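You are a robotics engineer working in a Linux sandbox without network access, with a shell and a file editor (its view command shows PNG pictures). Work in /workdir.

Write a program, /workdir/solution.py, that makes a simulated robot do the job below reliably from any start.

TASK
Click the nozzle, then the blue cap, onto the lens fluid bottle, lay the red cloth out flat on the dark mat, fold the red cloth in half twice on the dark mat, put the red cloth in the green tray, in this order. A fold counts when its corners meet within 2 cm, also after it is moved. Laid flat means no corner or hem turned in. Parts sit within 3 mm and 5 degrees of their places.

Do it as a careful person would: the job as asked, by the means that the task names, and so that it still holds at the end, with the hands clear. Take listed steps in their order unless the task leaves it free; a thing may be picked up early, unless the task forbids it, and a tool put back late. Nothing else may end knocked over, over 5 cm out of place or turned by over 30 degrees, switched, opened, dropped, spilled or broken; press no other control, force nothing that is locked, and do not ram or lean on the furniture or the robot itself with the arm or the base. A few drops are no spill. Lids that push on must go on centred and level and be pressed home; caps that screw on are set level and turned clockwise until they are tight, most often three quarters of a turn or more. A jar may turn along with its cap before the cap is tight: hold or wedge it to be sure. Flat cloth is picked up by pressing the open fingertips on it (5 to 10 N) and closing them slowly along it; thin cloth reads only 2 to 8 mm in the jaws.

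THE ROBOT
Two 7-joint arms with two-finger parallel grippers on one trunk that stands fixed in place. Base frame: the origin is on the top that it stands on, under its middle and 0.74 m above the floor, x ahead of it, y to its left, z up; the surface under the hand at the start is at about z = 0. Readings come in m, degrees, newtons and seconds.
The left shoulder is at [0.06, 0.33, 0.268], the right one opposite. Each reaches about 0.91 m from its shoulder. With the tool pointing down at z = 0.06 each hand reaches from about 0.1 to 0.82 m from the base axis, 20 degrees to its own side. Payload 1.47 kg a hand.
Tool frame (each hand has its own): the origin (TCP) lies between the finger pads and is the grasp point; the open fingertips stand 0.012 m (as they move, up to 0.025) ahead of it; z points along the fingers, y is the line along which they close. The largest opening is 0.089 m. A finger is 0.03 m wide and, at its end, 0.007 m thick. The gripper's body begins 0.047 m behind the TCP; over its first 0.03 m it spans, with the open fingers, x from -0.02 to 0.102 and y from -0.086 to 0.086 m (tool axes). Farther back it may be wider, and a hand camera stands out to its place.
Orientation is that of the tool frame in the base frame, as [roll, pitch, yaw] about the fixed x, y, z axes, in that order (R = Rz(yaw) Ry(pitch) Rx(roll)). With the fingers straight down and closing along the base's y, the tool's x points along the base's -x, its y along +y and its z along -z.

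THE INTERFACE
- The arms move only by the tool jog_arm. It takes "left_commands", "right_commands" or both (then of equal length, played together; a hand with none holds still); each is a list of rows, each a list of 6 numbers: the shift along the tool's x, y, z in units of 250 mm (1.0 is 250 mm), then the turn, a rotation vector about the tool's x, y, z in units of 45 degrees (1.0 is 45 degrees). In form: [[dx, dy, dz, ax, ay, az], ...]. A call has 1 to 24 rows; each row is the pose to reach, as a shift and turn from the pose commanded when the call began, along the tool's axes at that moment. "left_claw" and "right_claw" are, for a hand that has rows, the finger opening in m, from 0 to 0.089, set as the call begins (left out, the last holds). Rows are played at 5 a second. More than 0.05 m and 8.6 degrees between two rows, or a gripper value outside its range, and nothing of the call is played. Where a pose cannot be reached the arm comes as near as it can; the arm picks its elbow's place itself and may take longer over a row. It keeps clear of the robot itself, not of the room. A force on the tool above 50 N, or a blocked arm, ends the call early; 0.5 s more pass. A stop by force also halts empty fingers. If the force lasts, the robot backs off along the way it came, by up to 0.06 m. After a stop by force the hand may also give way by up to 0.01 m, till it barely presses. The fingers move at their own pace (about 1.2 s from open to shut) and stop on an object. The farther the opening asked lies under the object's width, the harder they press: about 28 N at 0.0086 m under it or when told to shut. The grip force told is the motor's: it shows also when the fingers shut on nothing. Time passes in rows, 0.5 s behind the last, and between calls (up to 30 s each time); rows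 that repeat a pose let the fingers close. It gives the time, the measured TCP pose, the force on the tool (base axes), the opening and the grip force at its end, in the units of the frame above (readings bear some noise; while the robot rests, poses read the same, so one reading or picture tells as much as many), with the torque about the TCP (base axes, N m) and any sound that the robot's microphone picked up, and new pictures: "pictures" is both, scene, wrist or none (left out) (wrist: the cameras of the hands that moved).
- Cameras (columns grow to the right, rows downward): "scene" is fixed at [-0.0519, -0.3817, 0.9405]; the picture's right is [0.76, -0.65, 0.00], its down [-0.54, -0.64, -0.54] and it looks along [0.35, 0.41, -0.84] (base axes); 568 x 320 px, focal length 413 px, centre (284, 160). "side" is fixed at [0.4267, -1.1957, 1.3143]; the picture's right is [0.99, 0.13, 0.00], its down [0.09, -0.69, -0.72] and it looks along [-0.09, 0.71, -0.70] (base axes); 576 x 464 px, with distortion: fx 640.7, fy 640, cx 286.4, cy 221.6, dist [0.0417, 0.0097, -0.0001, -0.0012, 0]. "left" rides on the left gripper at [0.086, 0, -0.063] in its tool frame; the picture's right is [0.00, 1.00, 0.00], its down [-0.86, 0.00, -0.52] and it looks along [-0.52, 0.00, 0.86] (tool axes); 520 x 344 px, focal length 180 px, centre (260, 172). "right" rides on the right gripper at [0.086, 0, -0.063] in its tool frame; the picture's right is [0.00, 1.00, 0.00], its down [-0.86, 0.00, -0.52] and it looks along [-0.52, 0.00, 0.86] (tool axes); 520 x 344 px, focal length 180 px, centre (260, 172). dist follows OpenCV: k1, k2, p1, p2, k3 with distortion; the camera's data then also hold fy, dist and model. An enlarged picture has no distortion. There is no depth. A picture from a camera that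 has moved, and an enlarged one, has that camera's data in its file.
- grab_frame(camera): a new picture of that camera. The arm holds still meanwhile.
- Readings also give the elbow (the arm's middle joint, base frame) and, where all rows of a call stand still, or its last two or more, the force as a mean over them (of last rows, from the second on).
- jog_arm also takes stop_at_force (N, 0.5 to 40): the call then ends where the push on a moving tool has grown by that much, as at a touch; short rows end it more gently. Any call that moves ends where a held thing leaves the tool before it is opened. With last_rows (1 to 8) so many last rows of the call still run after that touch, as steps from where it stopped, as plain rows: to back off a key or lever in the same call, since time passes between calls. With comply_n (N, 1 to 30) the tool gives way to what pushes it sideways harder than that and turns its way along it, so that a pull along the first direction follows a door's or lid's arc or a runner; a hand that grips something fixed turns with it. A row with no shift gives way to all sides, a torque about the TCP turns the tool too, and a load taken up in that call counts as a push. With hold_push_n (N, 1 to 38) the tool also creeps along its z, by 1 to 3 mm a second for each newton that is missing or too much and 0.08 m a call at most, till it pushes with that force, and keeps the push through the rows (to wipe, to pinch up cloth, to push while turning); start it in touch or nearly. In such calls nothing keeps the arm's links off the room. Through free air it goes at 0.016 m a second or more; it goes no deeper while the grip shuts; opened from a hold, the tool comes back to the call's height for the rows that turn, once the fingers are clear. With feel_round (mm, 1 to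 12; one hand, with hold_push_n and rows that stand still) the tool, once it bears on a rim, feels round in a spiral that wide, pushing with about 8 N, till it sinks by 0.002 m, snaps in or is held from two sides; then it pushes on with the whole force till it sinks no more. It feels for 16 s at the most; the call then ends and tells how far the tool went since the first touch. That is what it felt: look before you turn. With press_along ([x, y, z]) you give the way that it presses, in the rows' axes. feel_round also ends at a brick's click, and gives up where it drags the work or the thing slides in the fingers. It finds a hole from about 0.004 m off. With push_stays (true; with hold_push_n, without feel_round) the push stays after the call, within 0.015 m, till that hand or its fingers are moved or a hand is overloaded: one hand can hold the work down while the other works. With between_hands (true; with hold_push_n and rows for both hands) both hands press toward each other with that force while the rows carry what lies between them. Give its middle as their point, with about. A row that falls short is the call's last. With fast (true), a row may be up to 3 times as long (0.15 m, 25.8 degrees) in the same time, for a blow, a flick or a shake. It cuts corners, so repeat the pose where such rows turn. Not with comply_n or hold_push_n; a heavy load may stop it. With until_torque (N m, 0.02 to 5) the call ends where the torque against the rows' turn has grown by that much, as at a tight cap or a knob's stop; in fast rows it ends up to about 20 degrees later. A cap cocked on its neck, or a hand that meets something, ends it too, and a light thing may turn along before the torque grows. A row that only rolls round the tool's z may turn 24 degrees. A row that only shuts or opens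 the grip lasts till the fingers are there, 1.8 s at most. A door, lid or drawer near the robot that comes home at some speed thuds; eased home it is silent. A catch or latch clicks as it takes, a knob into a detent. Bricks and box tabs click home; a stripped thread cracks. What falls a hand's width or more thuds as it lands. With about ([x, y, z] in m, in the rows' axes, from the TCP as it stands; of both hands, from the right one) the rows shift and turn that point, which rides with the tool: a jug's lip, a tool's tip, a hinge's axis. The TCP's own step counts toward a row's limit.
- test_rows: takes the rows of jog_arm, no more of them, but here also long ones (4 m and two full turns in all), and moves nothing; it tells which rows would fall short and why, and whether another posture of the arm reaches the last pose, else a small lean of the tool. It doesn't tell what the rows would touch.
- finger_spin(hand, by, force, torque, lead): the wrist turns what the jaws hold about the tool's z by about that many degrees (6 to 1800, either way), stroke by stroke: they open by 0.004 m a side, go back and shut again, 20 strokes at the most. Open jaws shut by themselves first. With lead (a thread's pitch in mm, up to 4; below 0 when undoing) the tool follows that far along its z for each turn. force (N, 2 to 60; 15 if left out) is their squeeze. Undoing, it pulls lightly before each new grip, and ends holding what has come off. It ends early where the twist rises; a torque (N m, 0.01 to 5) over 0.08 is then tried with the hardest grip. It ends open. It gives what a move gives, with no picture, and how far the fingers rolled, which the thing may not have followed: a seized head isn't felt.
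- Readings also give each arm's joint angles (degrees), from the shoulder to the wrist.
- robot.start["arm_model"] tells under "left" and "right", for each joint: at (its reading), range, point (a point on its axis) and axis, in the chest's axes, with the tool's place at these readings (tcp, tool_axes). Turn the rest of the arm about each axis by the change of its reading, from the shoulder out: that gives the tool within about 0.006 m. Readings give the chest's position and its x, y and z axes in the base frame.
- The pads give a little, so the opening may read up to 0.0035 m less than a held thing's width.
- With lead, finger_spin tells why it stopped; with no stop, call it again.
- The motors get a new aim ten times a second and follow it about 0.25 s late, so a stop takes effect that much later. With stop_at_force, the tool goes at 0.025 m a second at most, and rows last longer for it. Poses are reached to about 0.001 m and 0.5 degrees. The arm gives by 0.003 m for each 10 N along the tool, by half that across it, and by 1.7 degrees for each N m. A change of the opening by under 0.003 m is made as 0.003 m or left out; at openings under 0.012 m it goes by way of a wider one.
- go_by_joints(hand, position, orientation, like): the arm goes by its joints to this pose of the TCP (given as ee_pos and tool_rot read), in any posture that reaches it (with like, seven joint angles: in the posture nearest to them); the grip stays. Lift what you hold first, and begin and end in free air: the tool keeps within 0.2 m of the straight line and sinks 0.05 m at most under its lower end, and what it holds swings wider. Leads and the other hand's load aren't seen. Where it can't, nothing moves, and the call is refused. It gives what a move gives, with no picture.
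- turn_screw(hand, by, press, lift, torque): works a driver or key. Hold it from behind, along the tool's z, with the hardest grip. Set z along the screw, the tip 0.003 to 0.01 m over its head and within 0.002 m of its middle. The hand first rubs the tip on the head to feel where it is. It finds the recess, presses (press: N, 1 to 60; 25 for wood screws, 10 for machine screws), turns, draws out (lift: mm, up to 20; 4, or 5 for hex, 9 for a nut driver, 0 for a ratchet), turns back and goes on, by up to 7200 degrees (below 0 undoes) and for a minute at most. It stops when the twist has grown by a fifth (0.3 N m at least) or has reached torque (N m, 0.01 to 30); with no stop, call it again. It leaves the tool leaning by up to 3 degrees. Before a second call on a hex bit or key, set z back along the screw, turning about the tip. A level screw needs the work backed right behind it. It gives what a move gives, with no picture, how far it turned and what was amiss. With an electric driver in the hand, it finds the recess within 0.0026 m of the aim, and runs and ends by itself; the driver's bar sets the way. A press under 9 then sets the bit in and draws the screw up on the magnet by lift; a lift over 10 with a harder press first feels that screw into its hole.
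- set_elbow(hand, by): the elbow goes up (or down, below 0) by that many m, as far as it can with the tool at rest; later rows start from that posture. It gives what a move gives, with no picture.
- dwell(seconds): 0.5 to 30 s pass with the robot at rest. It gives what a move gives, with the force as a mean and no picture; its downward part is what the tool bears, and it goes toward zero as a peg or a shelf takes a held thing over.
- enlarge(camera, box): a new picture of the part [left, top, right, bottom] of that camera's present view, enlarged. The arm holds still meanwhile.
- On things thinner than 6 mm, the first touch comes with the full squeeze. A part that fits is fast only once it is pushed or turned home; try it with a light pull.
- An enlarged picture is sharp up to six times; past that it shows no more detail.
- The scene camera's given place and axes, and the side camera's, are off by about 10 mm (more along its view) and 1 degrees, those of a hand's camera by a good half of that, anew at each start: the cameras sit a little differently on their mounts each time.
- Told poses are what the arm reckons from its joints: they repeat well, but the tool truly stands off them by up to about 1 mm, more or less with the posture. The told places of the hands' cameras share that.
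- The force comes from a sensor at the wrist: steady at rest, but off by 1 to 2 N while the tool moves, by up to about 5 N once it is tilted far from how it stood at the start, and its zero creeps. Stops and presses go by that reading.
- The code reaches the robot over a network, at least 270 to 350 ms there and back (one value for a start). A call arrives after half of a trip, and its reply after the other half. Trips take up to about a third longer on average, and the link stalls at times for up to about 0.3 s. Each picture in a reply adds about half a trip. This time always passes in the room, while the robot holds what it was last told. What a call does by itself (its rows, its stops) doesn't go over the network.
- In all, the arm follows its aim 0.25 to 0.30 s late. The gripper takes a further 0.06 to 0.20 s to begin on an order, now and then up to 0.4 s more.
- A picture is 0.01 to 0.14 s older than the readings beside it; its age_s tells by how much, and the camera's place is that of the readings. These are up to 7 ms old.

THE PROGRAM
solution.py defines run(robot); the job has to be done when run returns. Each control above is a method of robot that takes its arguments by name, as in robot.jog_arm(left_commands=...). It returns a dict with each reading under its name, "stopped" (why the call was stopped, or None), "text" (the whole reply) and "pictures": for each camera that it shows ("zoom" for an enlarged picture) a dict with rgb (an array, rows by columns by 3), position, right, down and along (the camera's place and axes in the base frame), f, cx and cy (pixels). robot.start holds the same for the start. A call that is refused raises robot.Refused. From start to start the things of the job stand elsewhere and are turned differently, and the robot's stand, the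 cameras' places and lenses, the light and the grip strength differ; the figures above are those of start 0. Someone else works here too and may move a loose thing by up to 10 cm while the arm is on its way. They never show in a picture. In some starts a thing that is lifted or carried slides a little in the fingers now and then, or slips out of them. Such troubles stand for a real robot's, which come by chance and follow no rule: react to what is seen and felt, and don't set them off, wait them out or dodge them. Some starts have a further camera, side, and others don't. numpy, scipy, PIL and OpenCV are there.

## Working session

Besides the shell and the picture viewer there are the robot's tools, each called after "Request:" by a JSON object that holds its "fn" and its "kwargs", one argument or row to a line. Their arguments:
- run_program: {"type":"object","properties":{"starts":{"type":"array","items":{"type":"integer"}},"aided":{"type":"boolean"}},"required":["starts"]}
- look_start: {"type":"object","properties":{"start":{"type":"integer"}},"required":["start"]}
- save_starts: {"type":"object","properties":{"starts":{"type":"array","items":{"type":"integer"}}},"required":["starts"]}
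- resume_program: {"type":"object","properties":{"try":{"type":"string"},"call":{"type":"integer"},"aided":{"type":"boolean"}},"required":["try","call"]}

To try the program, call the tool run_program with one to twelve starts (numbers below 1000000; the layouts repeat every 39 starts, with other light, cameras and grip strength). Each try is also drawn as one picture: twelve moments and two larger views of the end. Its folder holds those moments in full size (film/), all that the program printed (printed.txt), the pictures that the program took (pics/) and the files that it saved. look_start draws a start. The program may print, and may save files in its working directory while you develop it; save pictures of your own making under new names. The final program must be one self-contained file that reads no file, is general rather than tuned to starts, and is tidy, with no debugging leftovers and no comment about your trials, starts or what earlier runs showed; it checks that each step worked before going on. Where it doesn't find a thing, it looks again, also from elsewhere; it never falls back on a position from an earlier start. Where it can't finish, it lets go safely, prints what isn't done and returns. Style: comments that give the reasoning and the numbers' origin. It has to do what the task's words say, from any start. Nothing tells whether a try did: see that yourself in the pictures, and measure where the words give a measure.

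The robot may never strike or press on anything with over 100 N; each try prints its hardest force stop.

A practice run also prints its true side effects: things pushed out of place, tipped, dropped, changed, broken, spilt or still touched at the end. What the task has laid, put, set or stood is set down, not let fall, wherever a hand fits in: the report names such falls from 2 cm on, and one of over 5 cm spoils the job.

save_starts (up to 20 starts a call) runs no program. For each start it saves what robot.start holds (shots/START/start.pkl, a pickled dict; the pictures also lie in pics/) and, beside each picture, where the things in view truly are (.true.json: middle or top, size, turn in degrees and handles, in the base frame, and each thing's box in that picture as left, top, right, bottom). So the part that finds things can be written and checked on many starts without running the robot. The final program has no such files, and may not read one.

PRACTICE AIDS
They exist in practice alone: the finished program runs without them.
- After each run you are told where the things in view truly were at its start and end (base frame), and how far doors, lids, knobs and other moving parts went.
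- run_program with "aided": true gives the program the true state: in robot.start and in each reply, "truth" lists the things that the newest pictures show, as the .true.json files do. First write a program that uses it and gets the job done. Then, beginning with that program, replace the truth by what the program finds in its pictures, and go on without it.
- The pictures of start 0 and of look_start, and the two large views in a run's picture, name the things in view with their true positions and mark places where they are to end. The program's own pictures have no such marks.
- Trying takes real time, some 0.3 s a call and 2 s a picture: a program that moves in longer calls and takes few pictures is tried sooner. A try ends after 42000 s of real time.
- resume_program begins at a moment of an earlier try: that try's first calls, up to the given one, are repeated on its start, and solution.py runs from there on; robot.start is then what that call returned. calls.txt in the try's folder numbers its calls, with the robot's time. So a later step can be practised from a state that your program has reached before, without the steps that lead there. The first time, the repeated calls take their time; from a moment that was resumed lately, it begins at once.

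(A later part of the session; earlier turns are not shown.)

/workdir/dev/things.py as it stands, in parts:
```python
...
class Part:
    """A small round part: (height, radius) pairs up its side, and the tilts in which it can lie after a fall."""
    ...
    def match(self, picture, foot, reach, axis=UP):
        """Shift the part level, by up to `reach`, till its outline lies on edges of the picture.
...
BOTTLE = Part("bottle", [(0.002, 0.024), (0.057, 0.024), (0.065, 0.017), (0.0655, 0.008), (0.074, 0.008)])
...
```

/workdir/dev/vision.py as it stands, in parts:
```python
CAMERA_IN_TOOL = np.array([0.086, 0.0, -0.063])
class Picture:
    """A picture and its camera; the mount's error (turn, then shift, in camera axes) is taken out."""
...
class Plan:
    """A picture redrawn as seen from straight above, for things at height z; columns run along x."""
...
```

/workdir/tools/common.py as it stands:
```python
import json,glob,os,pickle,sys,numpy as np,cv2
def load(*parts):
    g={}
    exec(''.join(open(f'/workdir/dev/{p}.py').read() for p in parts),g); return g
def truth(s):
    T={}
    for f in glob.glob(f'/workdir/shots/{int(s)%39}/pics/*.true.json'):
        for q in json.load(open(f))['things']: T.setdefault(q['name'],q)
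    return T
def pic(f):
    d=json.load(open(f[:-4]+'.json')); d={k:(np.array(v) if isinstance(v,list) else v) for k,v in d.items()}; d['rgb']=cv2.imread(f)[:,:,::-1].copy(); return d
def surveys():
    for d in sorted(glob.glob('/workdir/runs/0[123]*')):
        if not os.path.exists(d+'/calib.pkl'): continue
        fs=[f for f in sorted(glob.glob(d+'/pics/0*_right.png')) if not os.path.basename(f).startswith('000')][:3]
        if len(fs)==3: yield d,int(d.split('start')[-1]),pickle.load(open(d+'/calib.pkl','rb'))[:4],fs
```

```bash
cd /workdir && cat dev/flatten.py dev/fold.py
```

```text
def grips_at(shape, tip, toward):
    """Places to pinch a tip, each with the azimuth of the ridge that the jaws will raise; the best first."""
    arms = sorted(tip.arms, key=lambda arm: -arm @ toward)
    if 72 < tip.angle < 108 and tip.chance > 0.3:
        # A square corner is taken just inside one hem, best with the ridge along the line that will be
        # pulled taut; a tab stays under the outer finger, which later draws the ridge out again.
        grips = [(tip.xy + along * 0.013 + across * 0.031, azimuth(-along)) for along, across in (arms, arms[::-1])]
        grips = [grip for grip in grips if shape.depth(grip[0]) > 0.007]
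        if grips:
            return grips
    # Otherwise go in toward the bulk of the cloth nearby: a crease made close to a corner stays as a dog-ear.
    cloth = shape.plan.place(np.argwhere(shape.mask)[::5, ::-1])
    inward = unit(cloth[np.linalg.norm(cloth - tip.xy, axis=1) < 0.06].mean(axis=0) - tip.xy)
    if tip.angle > 140:
        return [(tip.xy + inward * 0.031, azimuth(inward) + 90 + turn) for turn in (0, 30, -30)]
    return [(tip.xy + inward * DEEP, azimuth(-inward) + turn) for turn in (0, 35, -35)]


def pair_worth(shape, a, b):
    """How well two tips promise to open the cloth. Best are the two ends of one hem."""
    length, worth = dist(a.xy, b.xy), 0.0
    for tip, other in ((a, b), (b, a)):
        aside = np.degrees(np.arccos(np.clip(max(arm @ unit(other.xy - tip.xy) for arm in tip.arms), -1, 1)))
        worth += tip.chance * np.interp(aside, (12, 35), (2.0, 1.0))
    # Tips farther apart than a hem is long would fold the cloth to a triangle.
    return worth + np.interp(length, (0.15, 0.27, 0.305, 0.33), (0.0, 1.0, 1.0, -0.5 if shape.area < 0.4 * SIDE ** 2 else -2.5))


class Flattener(ClothWork):
    """Lays the cloth out flat on the mat."""

    def __init__(self, bench):
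        super().__init__(bench)
        self.random = np.random.default_rng(0)
        self.last_held, self.missed, self.last_area = [], [], 0.0
        # The flat cloth is to lie as far right as tray and bottle allow, for the right arm's reach.
        mat = self.room.mat
        for y in np.arange(max(mat.middle[1] - 0.06, 0.10), mat.middle[1] + 0.08, 0.01):
            sheet = Rectangle((0.41, y), 0, (SIDE + 0.08, SIDE))
            hem = np.linspace(*sheet.corners()[2:], 9)
            if self.room.tray.outside(hem).min() > 0.04 and sheet.outside(self.room.things["bottle"]) > 0.07:
                break
        self.place = sheet.middle

    def lay_flat(self):
        """Spread the cloth by its best corners until it lies open, then sweep out what is left."""
        swept, pulls = [], 0
        for _ in range(ROUNDS):
            shape = self.view(tag="flat")
            on_mat = self.room.mat.outside(shape.line).max() < 0 < self.room.tray.outside(shape.line).min() - 0.005
            lies_open = shape.area > 0.8 * SIDE ** 2 and shape.sides.min() > 0.22 and shape.missing.max() < 0.03
            if on_mat and lies_open:
                faults = self.faults(shape)
                LOG("FAULTS", [(round(1000 * f[0]), f[1], f[2]) for f in faults if f[0] > 0.008])  #DEV
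                if self.sweep_worst(shape, faults, swept):
                    continue
                # A corner that was once turned in keeps a slight curl, which shortens its lane.
                if max(faults)[0] < 0.012:
                    if pulls < 2 and self.square_up(shape):
                        pulls += 1
                        continue
                    return shape
            # What sweeping leaves is folded under. A large flap falls open when the cloth hangs; a
            # small one has set, and has to come to the top.
            stuck = shape.area < self.last_area + 0.03 * SIDE ** 2
            turn_over = on_mat and lies_open and (stuck or shape.area > 0.97 * SIDE ** 2)
            plan = self.plan_spread(shape, stuck, turn_over)
            swept, pulls, self.last_held, self.last_area = [], 0, [], 0.0 if turn_over else shape.area
            if plan:
                self.spread(*plan)
            else:
                self.fetch(shape)
        raise Failed("the cloth would not lie flat")

    def fetch(self, shape):
        """Lift the cloth by one tip, so that it unfolds by its weight, and draw it out on the mat."""
        options = []
        for tip in shape.tips:
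            worth = tip.chance + 0.2 * self.random.random()
            for xy, ridge in grips_at(shape, tip, tip.arms[0])[:2]:
                for hand in HANDS:
                    for yaw in (ridge, ridge + 180):
                        pose = astride(hand, xy, yaw)
                        # In the end the cloth trails behind the hand as it lay, with the same face up.
                        last = pose.yaw + wrap(azimuth(-self.DRAW[hand]) - azimuth(tip.inward))
                        twist = abs(last - arm_azimuth(hand, self.place))
                        if self.grip_room({hand: pose}) > 0:
                            cost = np.linalg.norm(pose.lean) / 30 + max(twist - 100, 0) / 200 + arm_radius(hand, xy)
                            options.append((worth - cost - 30 * strain({hand: pose}), hand, pose, last))
        if not options:
            raise Failed("the cloth shows no tip to take it by")
        _, hand, pose, last = max(options, key=lambda option: option[0])
        mark(self, [pose.xy], "fetch " + hand[0])  #DEV
        if self.pinch({hand: pose}):
            self.draw_out(hand, last)
        else:
            self.withdraw([hand])

    DRAW = {"left": heading(80), "right": heading(-80)}     # each hand draws toward its own side

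    def draw_out(self, hand, yaw):
        """Carry the cloth, hanging from one hand, to the other side of the mat and draw it back across."""
        bench, way = self.bench, self.DRAW[hand]
        held = bench.aim[hand].but(lean=(0, 0))
        yaw = np.clip(yaw, *(arm_azimuth(hand, self.place) + np.array([-125, 125])))
        middle = self.room.mat.middle
        ends = [Pose(self.place + way * 0.15 + (-0.05, 0.03 + aside), 0.03, yaw) for aside in np.arange(0, 0.08, 0.01)]
        end = max(ends, key=lambda end: min(self.room.margin({hand: within_reach(hand, end.but(xy=end.xy + way * 0.02))}), 0.008)).xy
        start = end - way * 0.335
        start[1] = np.clip(start[1], middle[1] - 0.13, bench.parking["left"].xy[1] - 0.22)
        # Hanging by a corner the cloth is 0.41 m long; from 0.54 m it clears the bottle.
        high = [held.but(z=0.25), held.but(z=0.54), Pose((held.xy + start) / 2, 0.54, (held.yaw + yaw) / 2),
                Pose(start, 0.48, yaw)]
        bench.move({hand: [within_reach(hand, pose) for pose in high]}, rest=5)
        low = [Pose(start + way * 0.01, 0.40, yaw)] + [Pose(end + way * run, z, yaw) for run, z in ((-0.025, 0.07), (0.005, 0.045), (0, 0.03))]
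        bench.move({hand: [within_reach(hand, pose) for pose in low]}, speed=0.15)
        self.unpinch([hand], way)
        self.room.things["cloth"] = self.place

    def plan_spread(self, shape, stuck, turn_over):
        """The most promising pair of tips that the two hands can take, with the way to carry them."""
        pairs = []
        for a, b in itertools.combinations(shape.tips, 2):
            worth = pair_worth(shape, a, b)
            # The same two tips again would only bring the same result.
            again = sum(min(dist(xy, a.xy), dist(xy, b.xy)) < 0.07 for xy in self.last_held) == 2
            missed = sum(min(dist(xy, a.xy), dist(xy, b.xy)) < 0.05 for xy in self.missed)
            if dist(a.xy, b.xy) > 0.12 and worth > 0:
                pairs.append((worth + 0.3 * self.random.random() - 2.0 * (again and stuck) - missed, a, b))
        pairs = first_pairs(self, shape, pairs)  #DEV
        for _, a, b in sorted(pairs, key=lambda pair: -pair[0])[:8]:
            ways = [*self.ways_to_hang(shape, a, b, turn_over), *self.ways_to_hang(shape, b, a, turn_over)]
            if ways:
                LOG("PAIR", a.k, b.k, round(dist(a.xy, b.xy), 2), "worth %.2f" % _, "over", turn_over)  #DEV
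                return max(ways, key=lambda option: option[0])[1:]
        return None

    def stances(self, shape, hand, tip, toward):
        """(cost, pose) for the ways in which a hand can stand on a tip."""
        for rank, (xy, ridge) in enumerate(grips_at(shape, tip, toward)):
            for flip, lean in itertools.product((0, 180), (0, 12)):
                # Hands that stand close have to lean away from each other.
                pose = astride(hand, xy, ridge + flip, heading(ridge) * lean * np.sign(heading(ridge) @ toward))
                if self.grip_room({hand: pose}) > 0.002:
                    yield rank / 200 + flip / 90000 + np.linalg.norm(pose.lean) / 1500, pose

    def ways_to_hang(self, shape, left, right, turn_over):
        """Workable ways (score, grips, path, direction of the lay) for these tips in these hands."""
        line = unit(left.xy - right.xy)
        if abs(wrap(90 - azimuth(line))) > 115:
            return
        stances = itertools.product(self.stances(shape, "left", left, -line), self.stances(shape, "right", right, line))
        grips = ((a + b, dict(zip(HANDS, poses))) for (a, b), poses in
                 sorted((tuple(zip(*pair)) for pair in stances), key=lambda pair: sum(pair[0])))
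        for cost, poses in itertools.islice((grip for grip in grips if self.grip_room(grip[1]) > 0.002), 6):
            # Drawn on the way that it already trails, the cloth keeps the same face up.
            middle, turn = midpoint(poses), wrap(90 - bearing(poses))
            way = 1 if ((middle - shape.middle) @ heading(-turn) > -0.02) != turn_over else -1
            hang = np.array([0.225 if way > 0 else self.room.mat.middle[0] + 0.18, self.place[1]])
            # Off the mat the cloth goes up first, to pass over the bottle.
            shares = np.linspace(0, 1, 7) ** (1 if self.room.mat.outside(shape.middle) < 0 else 2.2)
            path = [carried(upright(poses), middle + (hang - middle) * t, z, turn * t)
                    for t, z in zip(shares, (0.14, 0.25, 0.36, 0.38, 0.38, 0.38, 0.38))]
            # Near the end of its range a wrist stops turning along, and the cloth twists instead.
            twist = 0.0
            for step, share in zip(path, shares):
                for hand, limits in (("left", (-150, 140)), ("right", (-105, 190))):
                    free, middle_yaw = step[hand].yaw, arm_azimuth(hand, step[hand].xy)
                    yaw = free + (np.clip(free, *limits) - free) * min(1, 3 * share)
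                    step[hand].yaw = np.clip(yaw, middle_yaw - 163, middle_yaw + 163)
                    twist = max(twist, abs(step[hand].yaw - free))
            steps = [poses] + [eased(step) for step in path]
            halfway = [{hand: a[hand].toward(b[hand], 0.5) for hand in HANDS} for a, b in zip(steps, steps[1:])]
            room = min(self.path_room(path), *(self.room.margin(step) + 0.005 for step in halfway))
            if room > 0.002:
                room = min(room, 0.01) + min(self.path_room(self.lay_path(path[-1], way, self.place[1])[-1:]), 0) / 2
                yield room - (abs(turn) + 10 * twist) / 30000 - cost, poses, path, way

    @staticmethod
    def lay_path(poses, way, y):
        """The cloth hangs 0.245 m long; drawing it 0.04 m farther than that pulls it straight."""
        return [carried(upright(poses), np.array([midpoint(poses)[0] + way * run, y]), z)
                for run, z in ((0.02, 0.31), (0.245, 0.07), (0.29, 0.045), (0.285, 0.03))]

    def pull_taut(self):
        """Part the hands until the cloth between them pulls with 2 N, then ease off."""
        bench = self.bench
        poses = dict(bench.aim)
        middle, z = midpoint(poses), poses["left"].z
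        # Grips on opposite corners are 0.35 m apart; a pull along that line would skew the weave.
        bench.move(carried(poses, middle, z, wider=0.34 - width(poses)), speed=0.025, stop_at_force=2)
        return carried(poses, middle, z, wider=width(bench.aim) - 0.005 - width(poses))

    def spread(self, poses, path, way):
        """Hang the cloth from two tips, pull them apart and draw it down flat across the mat."""
        bench = self.bench
        mark(self, [p.xy for p in poses.values()], "way %d" % way)  #DEV
        held = self.pinch(poses)
        self.missed = [] if len(held) == 2 else self.missed + [poses[hand].xy for hand in HANDS if hand not in held]
        if len(held) < 2:
            return self.unpinch(HANDS)
        bench.move(by_hand(path))
        taut = self.pull_taut()
        held = self.holding(HANDS)
        LOG("TAUT %.3f" % width(taut), held)  #DEV
        if len(held) < 2:
            for hand in HANDS:
                if hand not in held:
                    bench.park(hand)
            for hand in held:
                self.draw_out(hand, bench.aim[hand].yaw)
            return
        bench.move(taut, rest=5)
        lays = [self.lay_path(taut, way, self.place[1] + aside) for aside in np.arange(0, 0.09, 0.01)]
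        lay = max(lays, key=lambda lay: min(self.path_room(lay[1:]), 0.008))
        bench.move(by_hand(lay), speed=0.15)
        self.last_held = [bench.aim[hand].xy for hand in HANDS]
        self.unpinch(HANDS, (way, 0))
        self.room.things["cloth"] = midpoint(lay[-1]) - (way * 0.11, 0)

    def faults(self, shape):
        """(shortfall, side, share) for the lanes along both hems and the middle, toward each side."""
        return [(SIDE - np.ptp(shape.span(*shape.lane(side, share))), side, share)
                for side in range(4) for share in (0.02, 0.5, 0.98)]

    def sweep_worst(self, shape, faults, swept):
        """Sweep along the lane that falls shortest, unless that has proved of no use. True if it swept."""
        options = []
        for shortfall, side, share in faults:
            start, end = shape.lane(side, share)
            # The fault lies at the end where the outline falls back, or else where the shading is uneven.
            cut = dist(start, end) - shape.span(start, end)[1]
            start, end = shape.lane(side, np.clip(share, 0.06, 0.94))
            way = unit(end - start)
            rough = shape.roughness(end - way * 0.08, end - way * 0.006)
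            in_vain = [was for xy, along, was in swept if was < shortfall + 0.004
                       and (dist(xy, end) < 0.06 and along @ way > 0.7)]
            if shortfall > 0.007 and not in_vain and sum(was < shortfall + 0.004 for _, _, was in swept[-3:]) < 3:
                options.append((shortfall + 2 * cut + rough / 50, shortfall, start, end))
        for _, shortfall, start, end in sorted(options, key=lambda option: -option[0]):
            way = unit(end - start)
            # The finger starts behind the free edge of anything that is folded back, and runs out past the hem.
            if len(swept) < 6 and self.sweep(start + way * 0.045, end - way * (shortfall + 0.035), start + way * (SIDE + 0.012)):
                swept.append((end, way, shortfall))
                return True
        return False

    def sweep(self, pin, start, end):
        """Hold the cloth down with one hand and slide the other's fingertips over it. False if they can't."""
        bench, way, options = self.bench, unit(end - start), []
        for hand in HANDS:
            for lean, side, turn in np.ndindex(3, 2, 4):
                poses = {hand: by_fingertips(hand, start, azimuth(way) + 90 + 180 * side, way * 12 * lean),
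                         OTHER[hand]: by_fingertips(OTHER[hand], pin, azimuth(way) + 90 * turn)}
                last = within_reach(hand, poses[hand].but(xy=poses[hand].xy + end - start))
                room = min(self.grip_room(poses), self.grip_room({**poses, hand: last}))
                options.append((min(room, 0.015) - strain(poses), room, hand, poses, last))
        _, room, hand, poses, last = max(options, key=lambda option: option[0])
        LOG("SWEEP room %.3f" % room, hand, start, end)  #DEV
        if room < 0:
            return False
        mark(self, [start, end], "sweep")  #DEV
        self.hover(poses)
        self.set_on(poses, 0.012)
        bench.stay([OTHER[hand]], 3, hold_push_n=8)
        bench.stay([hand], 2, hold_push_n=3)
        bench.move({hand: last.but(z=bench.aim[hand].z)}, speed=0.04, rest=1, hold_push_n=3)
        self.withdraw(HANDS)
        return True

    def square_up(self, shape):
        """Pull the shorter diagonal out: a woven cloth keeps a skew, which would part the folded corners."""
        diagonals = np.linalg.norm(shape.corners[:2] - shape.corners[2:], axis=1)
        LOG("SKEW", diagonals)  #DEV
        if np.ptp(diagonals) < 0.006:
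            return False
        ends = shape.corners[int(np.argmin(diagonals))::2]
        for a, b in (ends, ends[::-1]):
            way = unit(b - a)
            if self.sweep(a + way * 0.04, b - way * 0.04, b + way * (np.ptp(diagonals) / 2 + V.pick("over", (0.003, 0.008)) - 0.04)):
                return True
        return False


class Folder(ClothWork):
    """Folds the flat cloth twice and takes it to the tray.

    Each fold pinches the middle line at both ends and lifts it: the halves then hang face to face,
    corner on corner, and are drawn down onto the mat together.
    """

    def fold_path(self, poses, ridge, end, low=0.034):
        """Two-hand poses that lift a pinched ridge, turn it to an azimuth and lay it down at `end`."""
        way, turn, middle = heading(ridge - 90), wrap(ridge - bearing(poses)), midpoint(poses)
        hang = [carried(poses, middle + (end - way * 0.235 - middle) * t, 0.20, turn * t) for t in np.linspace(0, 1, 4)]
        # Pairs of the distance before the ridge's last place and the height of the TCP.
        lay = ((0.235, 0.19), (0.225, 0.16), (0.16, 0.14), (0.03, low + 0.016), (0.015, low))
        return hang, [carried(poses, end - way * before, z, turn) for before, z in lay]

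    def lay_fold(self, poses, ridge, end, low):
        bench, way = self.bench, heading(ridge - 90)
        hang, lay = self.fold_path(poses, ridge, end, low)
        bench.move(by_hand(hang + lay[:1]), speed=0.1, turn=25, rest=3)
        offsets(self, "hung", way)  #DEV
        for n in range(LAYS):
            if n:
                bench.move(by_hand([carried(lay[-1], end - way * 0.10, 0.12), carried(lay[-1], end - way * 0.16, 0.19), lay[0]]), speed=0.15, rest=2)
            bench.move(by_hand(lay[1:]), speed=0.12, rest=1)
            offsets(self, "laid%d" % n, way)  #DEV
        # Going on a little with the jaws ajar, the rear finger brushes the ridge down.
        bench.stay(HANDS, 2, claw=0.022)
        bench.move(by_hand([carried(lay[-1], end + way * 0.015, low + 0.004), carried(lay[-1], end + way * 0.02, CLEAR)]), speed=0.08)
        offsets(self, "released", way)  #DEV
        self.room.things["cloth"] = end - way * SIDE / 4
        return way

    def strip_places(self):
        """Ridge azimuths and places for the first fold that keep the strip on the mat and free, best first."""
        mat, places = self.room.mat, []
        # The strip is left aslant, so that for the second fold the hands stand side by side.
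        for ridge in (105, 115, 125, 133):
            for middle in mat.middle + np.mgrid[-0.04:0.09:0.02, -0.09:0.08:0.02].reshape(2, -1).T:
                strip = Rectangle(middle, ridge, (SIDE, SIDE / 2))
                rim = np.linspace(strip.corners(), np.roll(strip.corners(), 1, axis=0), 6)
                if mat.outside(rim).max() < -0.015 and self.room.tray.outside(rim).min() > 0.025 \
                        and strip.outside(self.room.things["bottle"]) > 0.06:
                    places.append((dist(middle, (0.41, 0.14)) + abs(ridge - 125) / 300, ridge, middle))
        return [(ridge, middle + heading(ridge - 90) * SIDE / 4) for _, ridge, middle in sorted(places, key=lambda p: p[0])]

    def plan_strip(self, shape, bias):
        """Grips, ridge azimuth and place for the first fold, or None."""
        grips = []
        for side in range(4):
            start, end = shape.lane(side, 0.5)
            across = unit(end - start)
            first, last = shape.span(start, end)
            ends = [start + across * run + left_of(across) * bias for run in (last - 0.015, first + 0.015)]
            for flips in ((0, 180), (180, 180), (0, 0), (180, 0)):
                poses = {hand: astride(hand, xy, azimuth(across) + flip) for hand, xy, flip in zip(HANDS, ends, flips)}
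                if abs(wrap(azimuth(across) - 115)) < 70 and self.grip_room(poses) > 0.002:
                    grips.append(poses)
        for ridge, end in self.strip_places():
            for poses in sorted(grips, key=lambda poses: abs(wrap(bearing(poses) - ridge))):
                hang, lay = self.fold_path(poses, ridge, end)
                if self.path_room([lay[-1], lay[0], lay[2], hang[0]]) > 0.004:
                    return poses, ridge, end
        return None

    def fold_once(self, shape):
        """Fold the flat cloth to a strip; returns the direction of its closed edge, or None."""
        plan = self.plan_strip(shape, V.pick("bias1", (0.0, 0.004)))
        if plan is None:
            return None
        poses, ridge, end = plan
        LOG("FOLD1", ridge, end, round(bearing(poses))); sort_corners(self, shape, poses)  #DEV
        mark(self, [p.xy for p in poses.values()], "fold1")  #DEV
        if len(self.gather(poses, *V.pick("grip1", ((0.05, 0.03), (0.064, 0.035))))) < 2:
            self.unpinch(HANDS)
            return None
        self.bench.move(carried(poses, midpoint(poses), 0.10), speed=0.1, rest=1)
        return self.lay_fold(carried(poses, midpoint(poses), 0.10, wider=0.003), ridge, end, 0.034)

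    def plan_packet(self, poses):
        """Ridge azimuth and place for the second fold, so that the packet faces a free way to the tray."""
        mat, tray, options = self.room.mat, self.room.tray, []
        for ridge in range(-10, 50, 5):
            way = heading(ridge - 90)
            for middle in mat.middle + np.mgrid[-0.10:0.14:0.03, -0.15:0.12:0.03].reshape(2, -1).T:
                packet = Rectangle(middle, ridge, (SIDE / 2, SIDE / 2))
                end, course = middle + way * SIDE / 4, azimuth(tray.middle - middle)
                route = np.linspace(middle - way * 0.12, tray.middle, 12)
                if mat.outside(packet.corners()).max() > -0.015 or tray.outside(end) < 0.09 or mat.outside(route[0]) > 0:
                    continue
                near = np.linalg.norm(route - self.room.things["bottle"], axis=1).min()
                cost = abs(wrap(course - azimuth(way))) + 0.5 * abs(wrap(course - tray.yaw, 90)) \
                    + 40 * dist(middle, tray.middle) + 2000 * max(0, 0.14 - near) + 1.3 * max(0, 25 - ridge)
                options.append((cost, ridge, end))
        for cost, ridge, end in sorted(options, key=lambda option: option[0]):
            hang, lay = self.fold_path(poses, ridge, end)
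            if self.path_room(lay[::2] + hang) > 0.002:
                LOG("PACKET cost %.0f" % cost, ridge, end, "turn %.0f" % wrap(azimuth(tray.middle - end) - ridge + 90))  #DEV
                return ridge, end
        return None

    def fold_again(self, shape, closed):
        """Fold the strip to a packet; returns the direction of the new closed edge, or None."""
        start, end = max((shape.lane(side, 0.5) for side in range(4)), key=lambda lane: unit(lane[1] - lane[0]) @ closed)
        across = unit(end - start)
        first, last = shape.span(start, end)
        start = start + left_of(across) * V.pick("bias2", (0.0, 0.004))
        inside, options = V.pick("inside", (0.016, 0.022)), []
        for lean, flip in np.ndindex(6, 2):
            # The hands stand only 0.11 m apart, so they lean away from each other.
            poses = {"left": astride("left", start + across * (last - 0.015), azimuth(across), -across * (4 + 4 * lean)),
                     "right": astride("right", start + across * (first + inside), azimuth(across) + 180 * flip, across * (1 + lean))}
            room = self.grip_room(poses)
            options.append((min(room, 0.008) - lean / 1000 + flip / 2000, room, poses))
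        _, room, poses = max(options, key=lambda option: option[0])
        plan = self.plan_packet(poses)
        LOG("FOLD2", "room %.3f" % room, "lean", [p.lean.round() for p in poses.values()], "ridge %.0f" % azimuth(across), "width %.3f" % (last - first)); sort_corners(self, shape, poses)  #DEV
        if room < -0.003 or plan is None:
            return None
        mark(self, [p.xy for p in poses.values()], "fold2")  #DEV
        if len(self.gather(poses, V.pick("op2", (0.06, 0.069)), V.pick("draw2", (0.028, 0.038)))) < 2:
            self.unpinch(HANDS)
            return None
        self.bench.move(carried(poses, midpoint(poses), 0.085), speed=0.08, rest=1)
        offsets(self, "tent", -left_of(across)); keep(self, "right", "tent")  #DEV
        return self.lay_fold(poses, *plan, 0.04)

    def tray_path(self, grip, front, length):
        """Poses that draw a packet, held at its front and so long behind the grip, low over the tray's rim."""
        tray, way = self.room.tray, unit(self.room.tray.middle - grip.xy)
        turn, path = wrap(azimuth(way) - azimuth(front)), []
        for xy in np.linspace(grip.xy, tray.middle + way * (length / 2 - 0.008), 16)[1:]:
            # Lower than 0.08 m the packet snags on the rim and takes the light tray along.
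            run, coming = dist(xy, grip.xy), (xy - tray.middle) @ way < 0
            z = min(0.05 + run * 0.6, np.interp(tray.outside(xy), (-0.1, -0.04), (0.05, 0.10)) if coming else 0.05)
            path.append(self.room.off_wall("right", Pose(xy, z, grip.yaw + turn * (1 - np.exp(-run / 0.1)))))
        return path[:-1] + [path[-1].but(z=0.042)], way

    def to_tray(self, shape, front):
        """Take the packet by the middle of its closed edge and draw it into the tray."""
        bench, hand = self.bench, "right"
        back, edge = max((shape.lane(side, 0.5) for side in range(4)), key=lambda lane: unit(lane[1] - lane[0]) @ front)
        front = unit(edge - back)
        first, last = shape.span(back, edge)
        # One finger stands on the mat, so that all four layers are caught.
        opening, options = 0.045, []
        for turn in (90, -90):
            pose = astride(hand, back + front * (last - 0.0165), azimuth(front) + turn, -front * 6)
            shut = pose.but(xy=pose.xy - front * (opening - 0.0055) / 2)
            path, way = self.tray_path(shut, front, (shut.xy - back) @ front - first)
            options.append((min(self.room.margin({hand: step}) for step in [pose] + path), pose, shut, path, way))
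        room, pose, shut, path, way = max(options, key=lambda option: option[0])
        mark(self, [pose.xy], "tray"); LOG("TRAY room %.3f" % room)  #DEV
        self.hover({hand: pose})
        self.set_on({hand: pose}, opening, 0.018)
        bench.stay([hand], 3, hold_push_n=7)
        # The inner finger stays where it is, so the layers don't slide on each other.
        for share in (0.25, 0.5, 0.75, 1.0):
            bench.move({hand: pose.toward(shut, share).but(z=bench.aim[hand].z)},
                       rest=1, hold_push_n=7, claw=opening - share * (opening - 0.0055))
        if not self.shut([hand]):
            self.unpinch([hand])
            return False
        offsets(self, "edge", front)  #DEV
        bench.move({hand: path}, speed=0.06, rest=1)
        offsets(self, "in", way)  #DEV
        bench.stay([hand], 2, claw=0.022)
        clear = path[-1].but(xy=path[-1].xy + way * 0.015, z=0.05)
        bench.move({hand: [self.room.off_wall(hand, step) for step in (clear, clear.but(z=CLEAR))]}, speed=0.1)
        offsets(self, "left", way)  #DEV
        self.room.things["cloth"] = self.room.tray.middle
        return True
```

```bash
cd /workdir && cat > /tmp/m1.py <<'E'
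import sys,time; sys.path.insert(0,'/workdir/tools')
from common import *
g=load('motion','vision','space','things'); g['LOG']=lambda *a:0; globals().update(g)
np.set_printoptions(precision=1,suppress=True,linewidth=200)
MOUTH=Part('mouth',[(0.0739,0.006),(0.074,0.006)])
ims=[]
for f in sorted(glob.glob('/workdir/runs/036*/seen.pkl'))+sorted(glob.glob('/workdir/runs/035*/seen.pkl')):
    D=pickle.load(open(f,'rb')); n=0
    for i,d in enumerate(D):
        if d['part']!='bottle' or not d['truth'] or d['pic']['position'][2]>.26 or d['tag']!='find': continue
        if i+1>=len(D) or D[i+1]['tag']!='held' or D[i+1]['part']!='nozzle': continue
        p,R=d['pose']; P=Picture({**d['pic'],'position':p+R@CAMERA_IN_TOOL},d['mount'])
        T=np.array(d['truth']['centre'][:2])
        s=BOTTLE.match(P,(*T+0.002,0),.012)
        plan=Plan(P,s.foot[:2]-0.012,s.foot[:2]+0.012,0.0002,0.074)
        m=MOUTH.match(P,s.foot,0.004)
        h=D[i+1]; ph,Rh=h['pose']
        print(f.split('/')[3],i,'sil',R[:2,:2].T@(s.foot[:2]-T)*1000,'mouth',R[:2,:2].T@(m.foot[:2]-T)*1000,'%.2f'%m.share,'held',Rh[:2,:2].T@(h['foot'][:2]-np.array(h['truth']['centre'][:2]))*1000)
        if len(ims)<16 and n==0: ims.append(cv2.resize(np.clip(plan.rgb,0,255).astype(np.uint8)[:120,:120,::-1],(200,200)))
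        n+=1
while len(ims)%8: ims.append(ims[0]*0)
cv2.imwrite('/workdir/views/s.png',np.vstack([np.hstack(ims[i:i+8]) for i in range(0,len(ims),8)]))
E
python3 /tmp/m1.py
```

```text
036_start39 28 sil [ 1. -0.] mouth [ 1.3 -0.3] 1.00 held [1.3 0.2]
036_start41 14 sil [-0.3 -0.5] mouth [-0.5 -0.6] 1.00 held [ 0.2 -0.4]
036_start46 14 sil [-1.1 -0.3] mouth [-1.2 -0.8] 1.00 held [ 1.5 -0.9]
036_start48 19 sil [ 1.2 -0.6] mouth [ 1.5 -0.4] 1.00 held [ 0.5 -0.8]
036_start54 42 sil [ 0.5 -0.5] mouth [ 1. -1.] 1.00 held [-0.8 -0.7]
036_start55 17 sil [-2.4 -0.2] mouth [-2.4 -0.4] 1.00 held [-0.6 -0.6]
036_start60 14 sil [ 0.3 -0.3] mouth [ 0.6 -0.5] 1.00 held [-1.6 -0.5]
036_start68 24 sil [-1.2  0.3] mouth [-1.3 -0. ] 1.00 held [-1.2 -0.2]
036_start69 19 sil [0.9 0.3] mouth [ 1.2 -0. ] 1.00 held [-1.9  0.7]
036_start70 19 sil [ 0.  -0.6] mouth [ 0.1 -0.6] 1.00 held [-0.  -0.4]
036_start74 27 sil [-0.4  1.5] mouth [-0.4  1.6] 1.00 held [-0.2  1.8]
```

View /workdir/views/s.png

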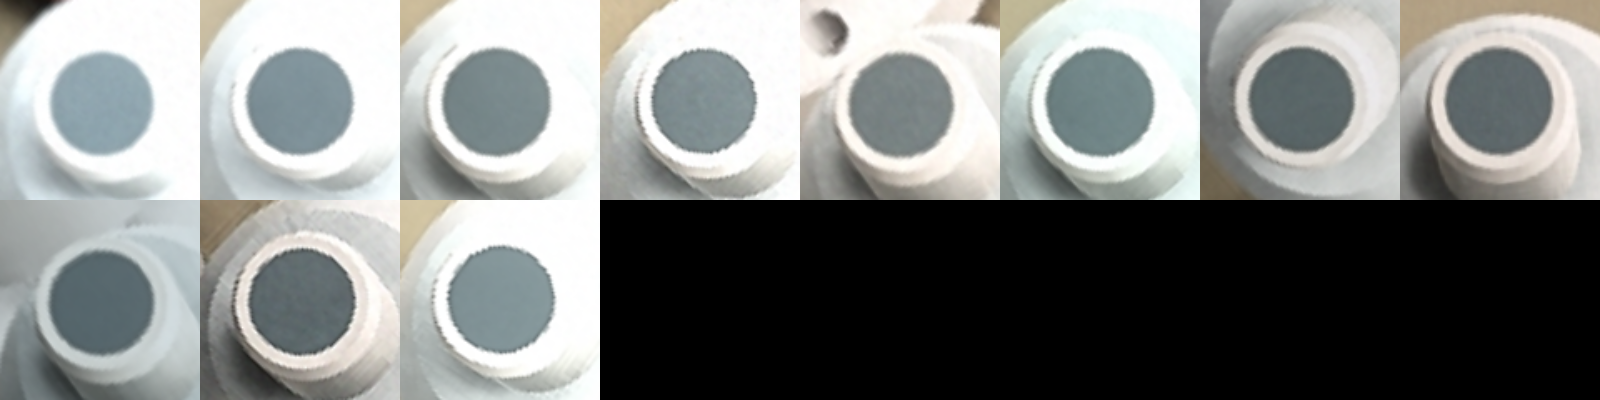

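```bash
cd /workdir && for s in 39 41 46 48 54 55 60 68 69 70 74; do echo "== $s"; grep -E "^(SAW|CHECK|PLAN|DROPPED)" runs/036_start$s/log.txt | grep -B7 -m1 "CHECK bears" | cut -c1-170; done
```

```text
== 39
PLAN 0.006 [0.4633 0.0826 0.03  ] 56 [0. 0.] [ 0.3107 -0.1025  0.103 ] 42
SAW 24 nozzle find z0.20 share 0.97 0.73 err [2.  0.8 0. ] axis 0 0 true 0
SAW 25 nozzle find z0.20 share 0.95 0.73 err [2.  0.9 0. ] axis 0 0 true 0
SAW 26 nozzle held z0.10 share 0.87 0.63 err [ 0.7  0.7 -1.8] axis 0 0 true 0
SAW 27 bottle find z0.22 share 0.93 0.57 err [0.8 1.  0. ] axis 0 0 true 0
SAW 28 bottle find z0.22 share 0.95 0.56 err [0.8 0.8 0. ] axis 0 0 true 0
SAW 29 nozzle held z0.22 share 0.90 0.66 err [ 1.1  0.8 -1.6] axis 0 0 true 0
CHECK bears 0.0007 snaps 0 B [ 0.309 -0.103] 0 ([1.0, 0.0, 87.0], 0) ([-178.0, -36.0, 10.0], 0)
== 41
PLAN 0.006 [ 0.4393 -0.0059  0.03  ] 41 [0. 0.] [ 0.3371 -0.1678  0.103 ] 30
SAW 10 nozzle find z0.20 share 1.00 0.75 err [0.8 0.7 0. ] axis 0 0 true 0
SAW 11 nozzle find z0.20 share 0.98 0.74 err [0.8 0.5 0. ] axis 0 0 true 0
SAW 12 nozzle held z0.10 share 0.95 0.69 err [-0.4  0.4 -0.2] axis 0 0 true 0
SAW 13 bottle find z0.22 share 0.94 0.53 err [-0.4  0.4  0. ] axis 0 0 true 0
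SAW 14 bottle find z0.22 share 0.94 0.53 err [-0.4  0.4  0. ] axis 0 0 true 0
SAW 15 nozzle held z0.22 share 0.87 0.61 err [-0.   0.5 -0.1] axis 0 0 true 0
CHECK bears 0.0008 snaps 0 B [ 0.337 -0.169] 0 ([1.0, 0.0, 88.0], 0) ([-136.0, -27.0, 10.0], 0)
== 46
PLAN 0.006 [0.2912 0.022  0.03  ] 57 [0. 0.] [ 0.281  -0.0863  0.103 ] 48
SAW 10 nozzle find z0.20 share 0.99 0.74 err [-0.8  0.1  0. ] axis 0 0 true 0
SAW 11 nozzle find z0.20 share 0.96 0.74 err [-1.1  0.3  0. ] axis 0 0 true 0
SAW 12 nozzle held z0.10 share 0.92 0.67 err [-0.   1.9  2.6] axis 0 0 true 0
SAW 13 bottle find z0.22 share 0.80 0.48 err [-0.8 -0.6  0. ] axis 0 0 true 0
SAW 14 bottle find z0.22 share 0.80 0.47 err [-0.8 -0.7  0. ] axis 0 0 true 0
SAW 15 nozzle held z0.22 share 0.95 0.68 err [0.3 1.8 2.1] axis 0 0 true 0
CHECK bears 0.0001 snaps 0 B [ 0.282 -0.087] 0 ([0.0, 1.0, 87.0], 0) ([-125.0, -87.0, 10.0], 0)
== 48
PLAN 0.006 [0.4615 0.102  0.03  ] 47 [0. 0.] [ 0.2998 -0.0781  0.103 ] 46
SAW 15 nozzle find z0.19 share 0.97 0.74 err [0.5 2.4 0. ] axis 0 0 true 0
SAW 16 nozzle find z0.19 share 0.95 0.73 err [0.5 2.1 0. ] axis 0 0 true 0
SAW 17 nozzle held z0.09 share 0.96 0.71 err [-0.3  0.8 -2.9] axis 0 0 true 0
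SAW 18 bottle find z0.21 share 0.75 0.50 err [0.3 1.2 0. ] axis 0 0 true 0
SAW 19 bottle find z0.21 share 0.72 0.49 err [0.3 1.2 0. ] axis 0 0 true 0
SAW 20 nozzle held z0.21 share 0.99 0.69 err [-0.3  0.9 -2.8] axis 0 0 true 0
CHECK bears -0.0002 snaps 0 B [ 0.298 -0.079] 0 ([1.0, 1.0, 87.0], 0) ([-142.0, 5.0, 10.0], 0)
== 54
PLAN 0.004 [ 0.2361 -0.0038  0.0312] 62 [ -7.6029 -14.0782] [ 0.1372 -0.2142  0.1042] 56
SAW 38 nozzle find z0.17 share 0.96 0.74 err [0.3 2.  0. ] axis 0 0 true 0
SAW 39 nozzle find z0.17 share 0.97 0.74 err [0.5 1.9 0. ] axis 0 0 true 0
SAW 40 nozzle held z0.07 share 0.96 0.69 err [-1.4 -1.1 -3.2] axis 0 0 true 0
SAW 41 bottle find z0.19 share 0.68 0.48 err [-0.2  0.7  0. ] axis 0 0 true 0
SAW 42 bottle find z0.19 share 0.69 0.49 err [-0.3  0.8  0. ] axis 0 0 true 0
SAW 43 nozzle held z0.19 share 0.99 0.71 err [-1.1 -0.2 -3. ] axis 0 0 true 0
CHECK bears -0.0002 snaps 0 B [ 0.134 -0.22 ] 0 ([-1.0, -1.0, 87.0], 0) ([-44.0, 112.0, 10.0], 0)
== 55
PLAN 0.006 [0.3275 0.2079 0.03  ] 64 [0. 0.] [ 0.3176 -0.0344  0.103 ] 49
SAW 13 nozzle find z0.19 share 0.98 0.74 err [-0.6 -1.4  0. ] axis 0 0 true 0
SAW 14 nozzle find z0.19 share 0.95 0.74 err [-1.  -1.6  0. ] axis 0 0 true 0
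SAW 15 nozzle held z0.09 share 0.91 0.68 err [-0.7 -0.4  2.1] axis 0 0 true 0
SAW 16 bottle find z0.21 share 0.80 0.53 err [-2.  -1.7  0. ] axis 0 0 true 0
SAW 17 bottle find z0.21 share 0.82 0.53 err [-2.  -1.7  0. ] axis 0 0 true 0
SAW 18 nozzle held z0.21 share 0.96 0.67 err [-0.8 -0.1  2.3] axis 0 0 true 0
CHECK bears -0.0005 snaps 0 B [ 0.319 -0.033] 0 ([0.0, 0.0, 87.0], 0) ([-174.0, -41.0, 10.0], 0)
== 60
PLAN 0.006 [ 0.2799 -0.193   0.03  ] 62 [0. 0.] [ 0.0275 -0.0982  0.103 ] -42
SAW 10 nozzle find z0.19 share 0.85 0.64 err [-0.1  2.3  0. ] axis 0 0 true 0
SAW 11 nozzle find z0.19 share 0.85 0.64 err [-0.1  1.9  0. ] axis 0 0 true 0
SAW 12 nozzle held z0.09 share 0.86 0.61 err [-0.   0.7 -3.7] axis 0 0 true 0
SAW 13 bottle find z0.21 share 0.95 0.59 err [0.5 0.1 0. ] axis 0 0 true 0
SAW 14 bottle find z0.21 share 0.97 0.61 err [0.4 0.1 0. ] axis 0 0 true 0
SAW 15 nozzle held z0.21 share 0.89 0.64 err [-0.9  1.4 -3.3] axis 0 0 true 0
CHECK bears 0.0012 snaps 0 B [ 0.028 -0.099] 0 ([-1.0, 1.0, 88.0], 1) ([172.0, 9.0, 10.0], 0)
== 68
PLAN 0.005 [0.4565 0.0104 0.0309] 41 [-7.5875 -6.5139] [ 0.0876 -0.1447  0.1039] 82
SAW 20 nozzle find z0.18 share 0.99 0.74 err [-0.5 -0.   0. ] axis 0 0 true 0
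SAW 21 nozzle find z0.18 share 0.96 0.74 err [-0.6 -0.3  0. ] axis 0 0 true 0
SAW 22 nozzle held z0.08 share 0.92 0.67 err [-2.9 -1.4 -1.5] axis 0 0 true 0
SAW 23 bottle find z0.20 share 0.85 0.53 err [ 0.2 -1.4  0. ] axis 0 0 true 0
SAW 24 bottle find z0.20 share 0.86 0.54 err [ 0.2 -1.2  0. ] axis 0 0 true 0
SAW 25 nozzle held z0.20 share 0.93 0.63 err [-0.4 -1.2 -0.9] axis 0 0 true 0
CHECK bears 0.0006 snaps 0 B [ 0.087 -0.148] 0 ([0.0, 0.0, 87.0], 0) ([-15.0, 103.0, 10.0], 0)
== 69
PLAN 0.004 [ 0.2849 -0.0507  0.0312] 51 [-10.0359 -12.4611] [ 0.1264 -0.2262  0.1042] 57
SAW 15 nozzle find z0.15 share 0.98 0.75 err [ 1.2 -0.2  0. ] axis 0 0 true 0
SAW 16 nozzle find z0.15 share 0.98 0.75 err [ 1.  -0.3  0. ] axis 0 0 true 0
SAW 17 nozzle held z0.05 share 0.87 0.65 err [-1.1 -1.5 -2.9] axis 0 0 true 0
SAW 18 bottle find z0.18 share 0.71 0.52 err [0.5 0.7 0. ] axis 0 0 true 0
SAW 19 bottle find z0.18 share 0.70 0.52 err [0.5 0.7 0. ] axis 0 0 true 0
SAW 20 nozzle held z0.18 share 0.85 0.62 err [-0.5 -2.  -3. ] axis 0 0 true 0
CHECK bears -0.0003 snaps 0 B [ 0.123 -0.231] 0 ([1.0, 1.0, 87.0], 0) ([-30.0, 212.0, 10.0], 0)
== 70
PLAN 0.006 [0.454  0.0983 0.03  ] 47 [0. 0.] [0.0962 0.0261 0.103 ] 44
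SAW 15 nozzle find z0.19 share 0.97 0.74 err [-0.1  1.1  0. ] axis 0 0 true 0
SAW 16 nozzle find z0.19 share 0.97 0.74 err [-0.1  1.2  0. ] axis 0 0 true 0
SAW 17 nozzle held z0.09 share 0.95 0.68 err [-0.9 -0.2 -1.3] axis 0 0 true 0
SAW 18 bottle find z0.21 share 0.89 0.61 err [-0.5  0.5  0. ] axis 0 0 true 0
SAW 19 bottle find z0.21 share 0.89 0.62 err [-0.4  0.6  0. ] axis 0 0 true 0
SAW 20 nozzle held z0.21 share 0.95 0.66 err [-0.3  0.3 -1.7] axis 0 0 true 0
CHECK bears 0.0011 snaps 0 B [0.098 0.026] 0 ([0.0, 1.0, 87.0], 1) ([74.0, -79.0, 10.0], 0)
== 74
PLAN 0.006 [0.4611 0.0809 0.03  ] 46 [0. 0.] [ 0.3704 -0.1141  0.103 ] 35
SAW 23 nozzle find z0.20 share 0.95 0.74 err [ 2.6 -1.5  0. ] axis 0 0 true 0
SAW 24 nozzle find z0.20 share 0.99 0.74 err [ 2.1 -1.3  0. ] axis 0 0 true 0
SAW 25 nozzle held z0.10 share 0.97 0.70 err [ 2.6 -1.2  0.1] axis 0 0 true 0
SAW 26 bottle find z0.22 share 0.95 0.55 err [ 0.9 -1.5  0. ] axis 0 0 true 0
SAW 27 bottle find z0.22 share 0.94 0.53 err [ 0.6 -1.4  0. ] axis 0 0 true 0
SAW 28 nozzle held z0.22 share 0.96 0.67 err [ 0.9 -1.6 -0.1] axis 0 0 true 0
CHECK bears 0.0005 snaps 0 B [ 0.37  -0.113] 0 ([0.0, 1.0, 88.0], 0) ([-128.0, -2.0, 10.0], 0)
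```

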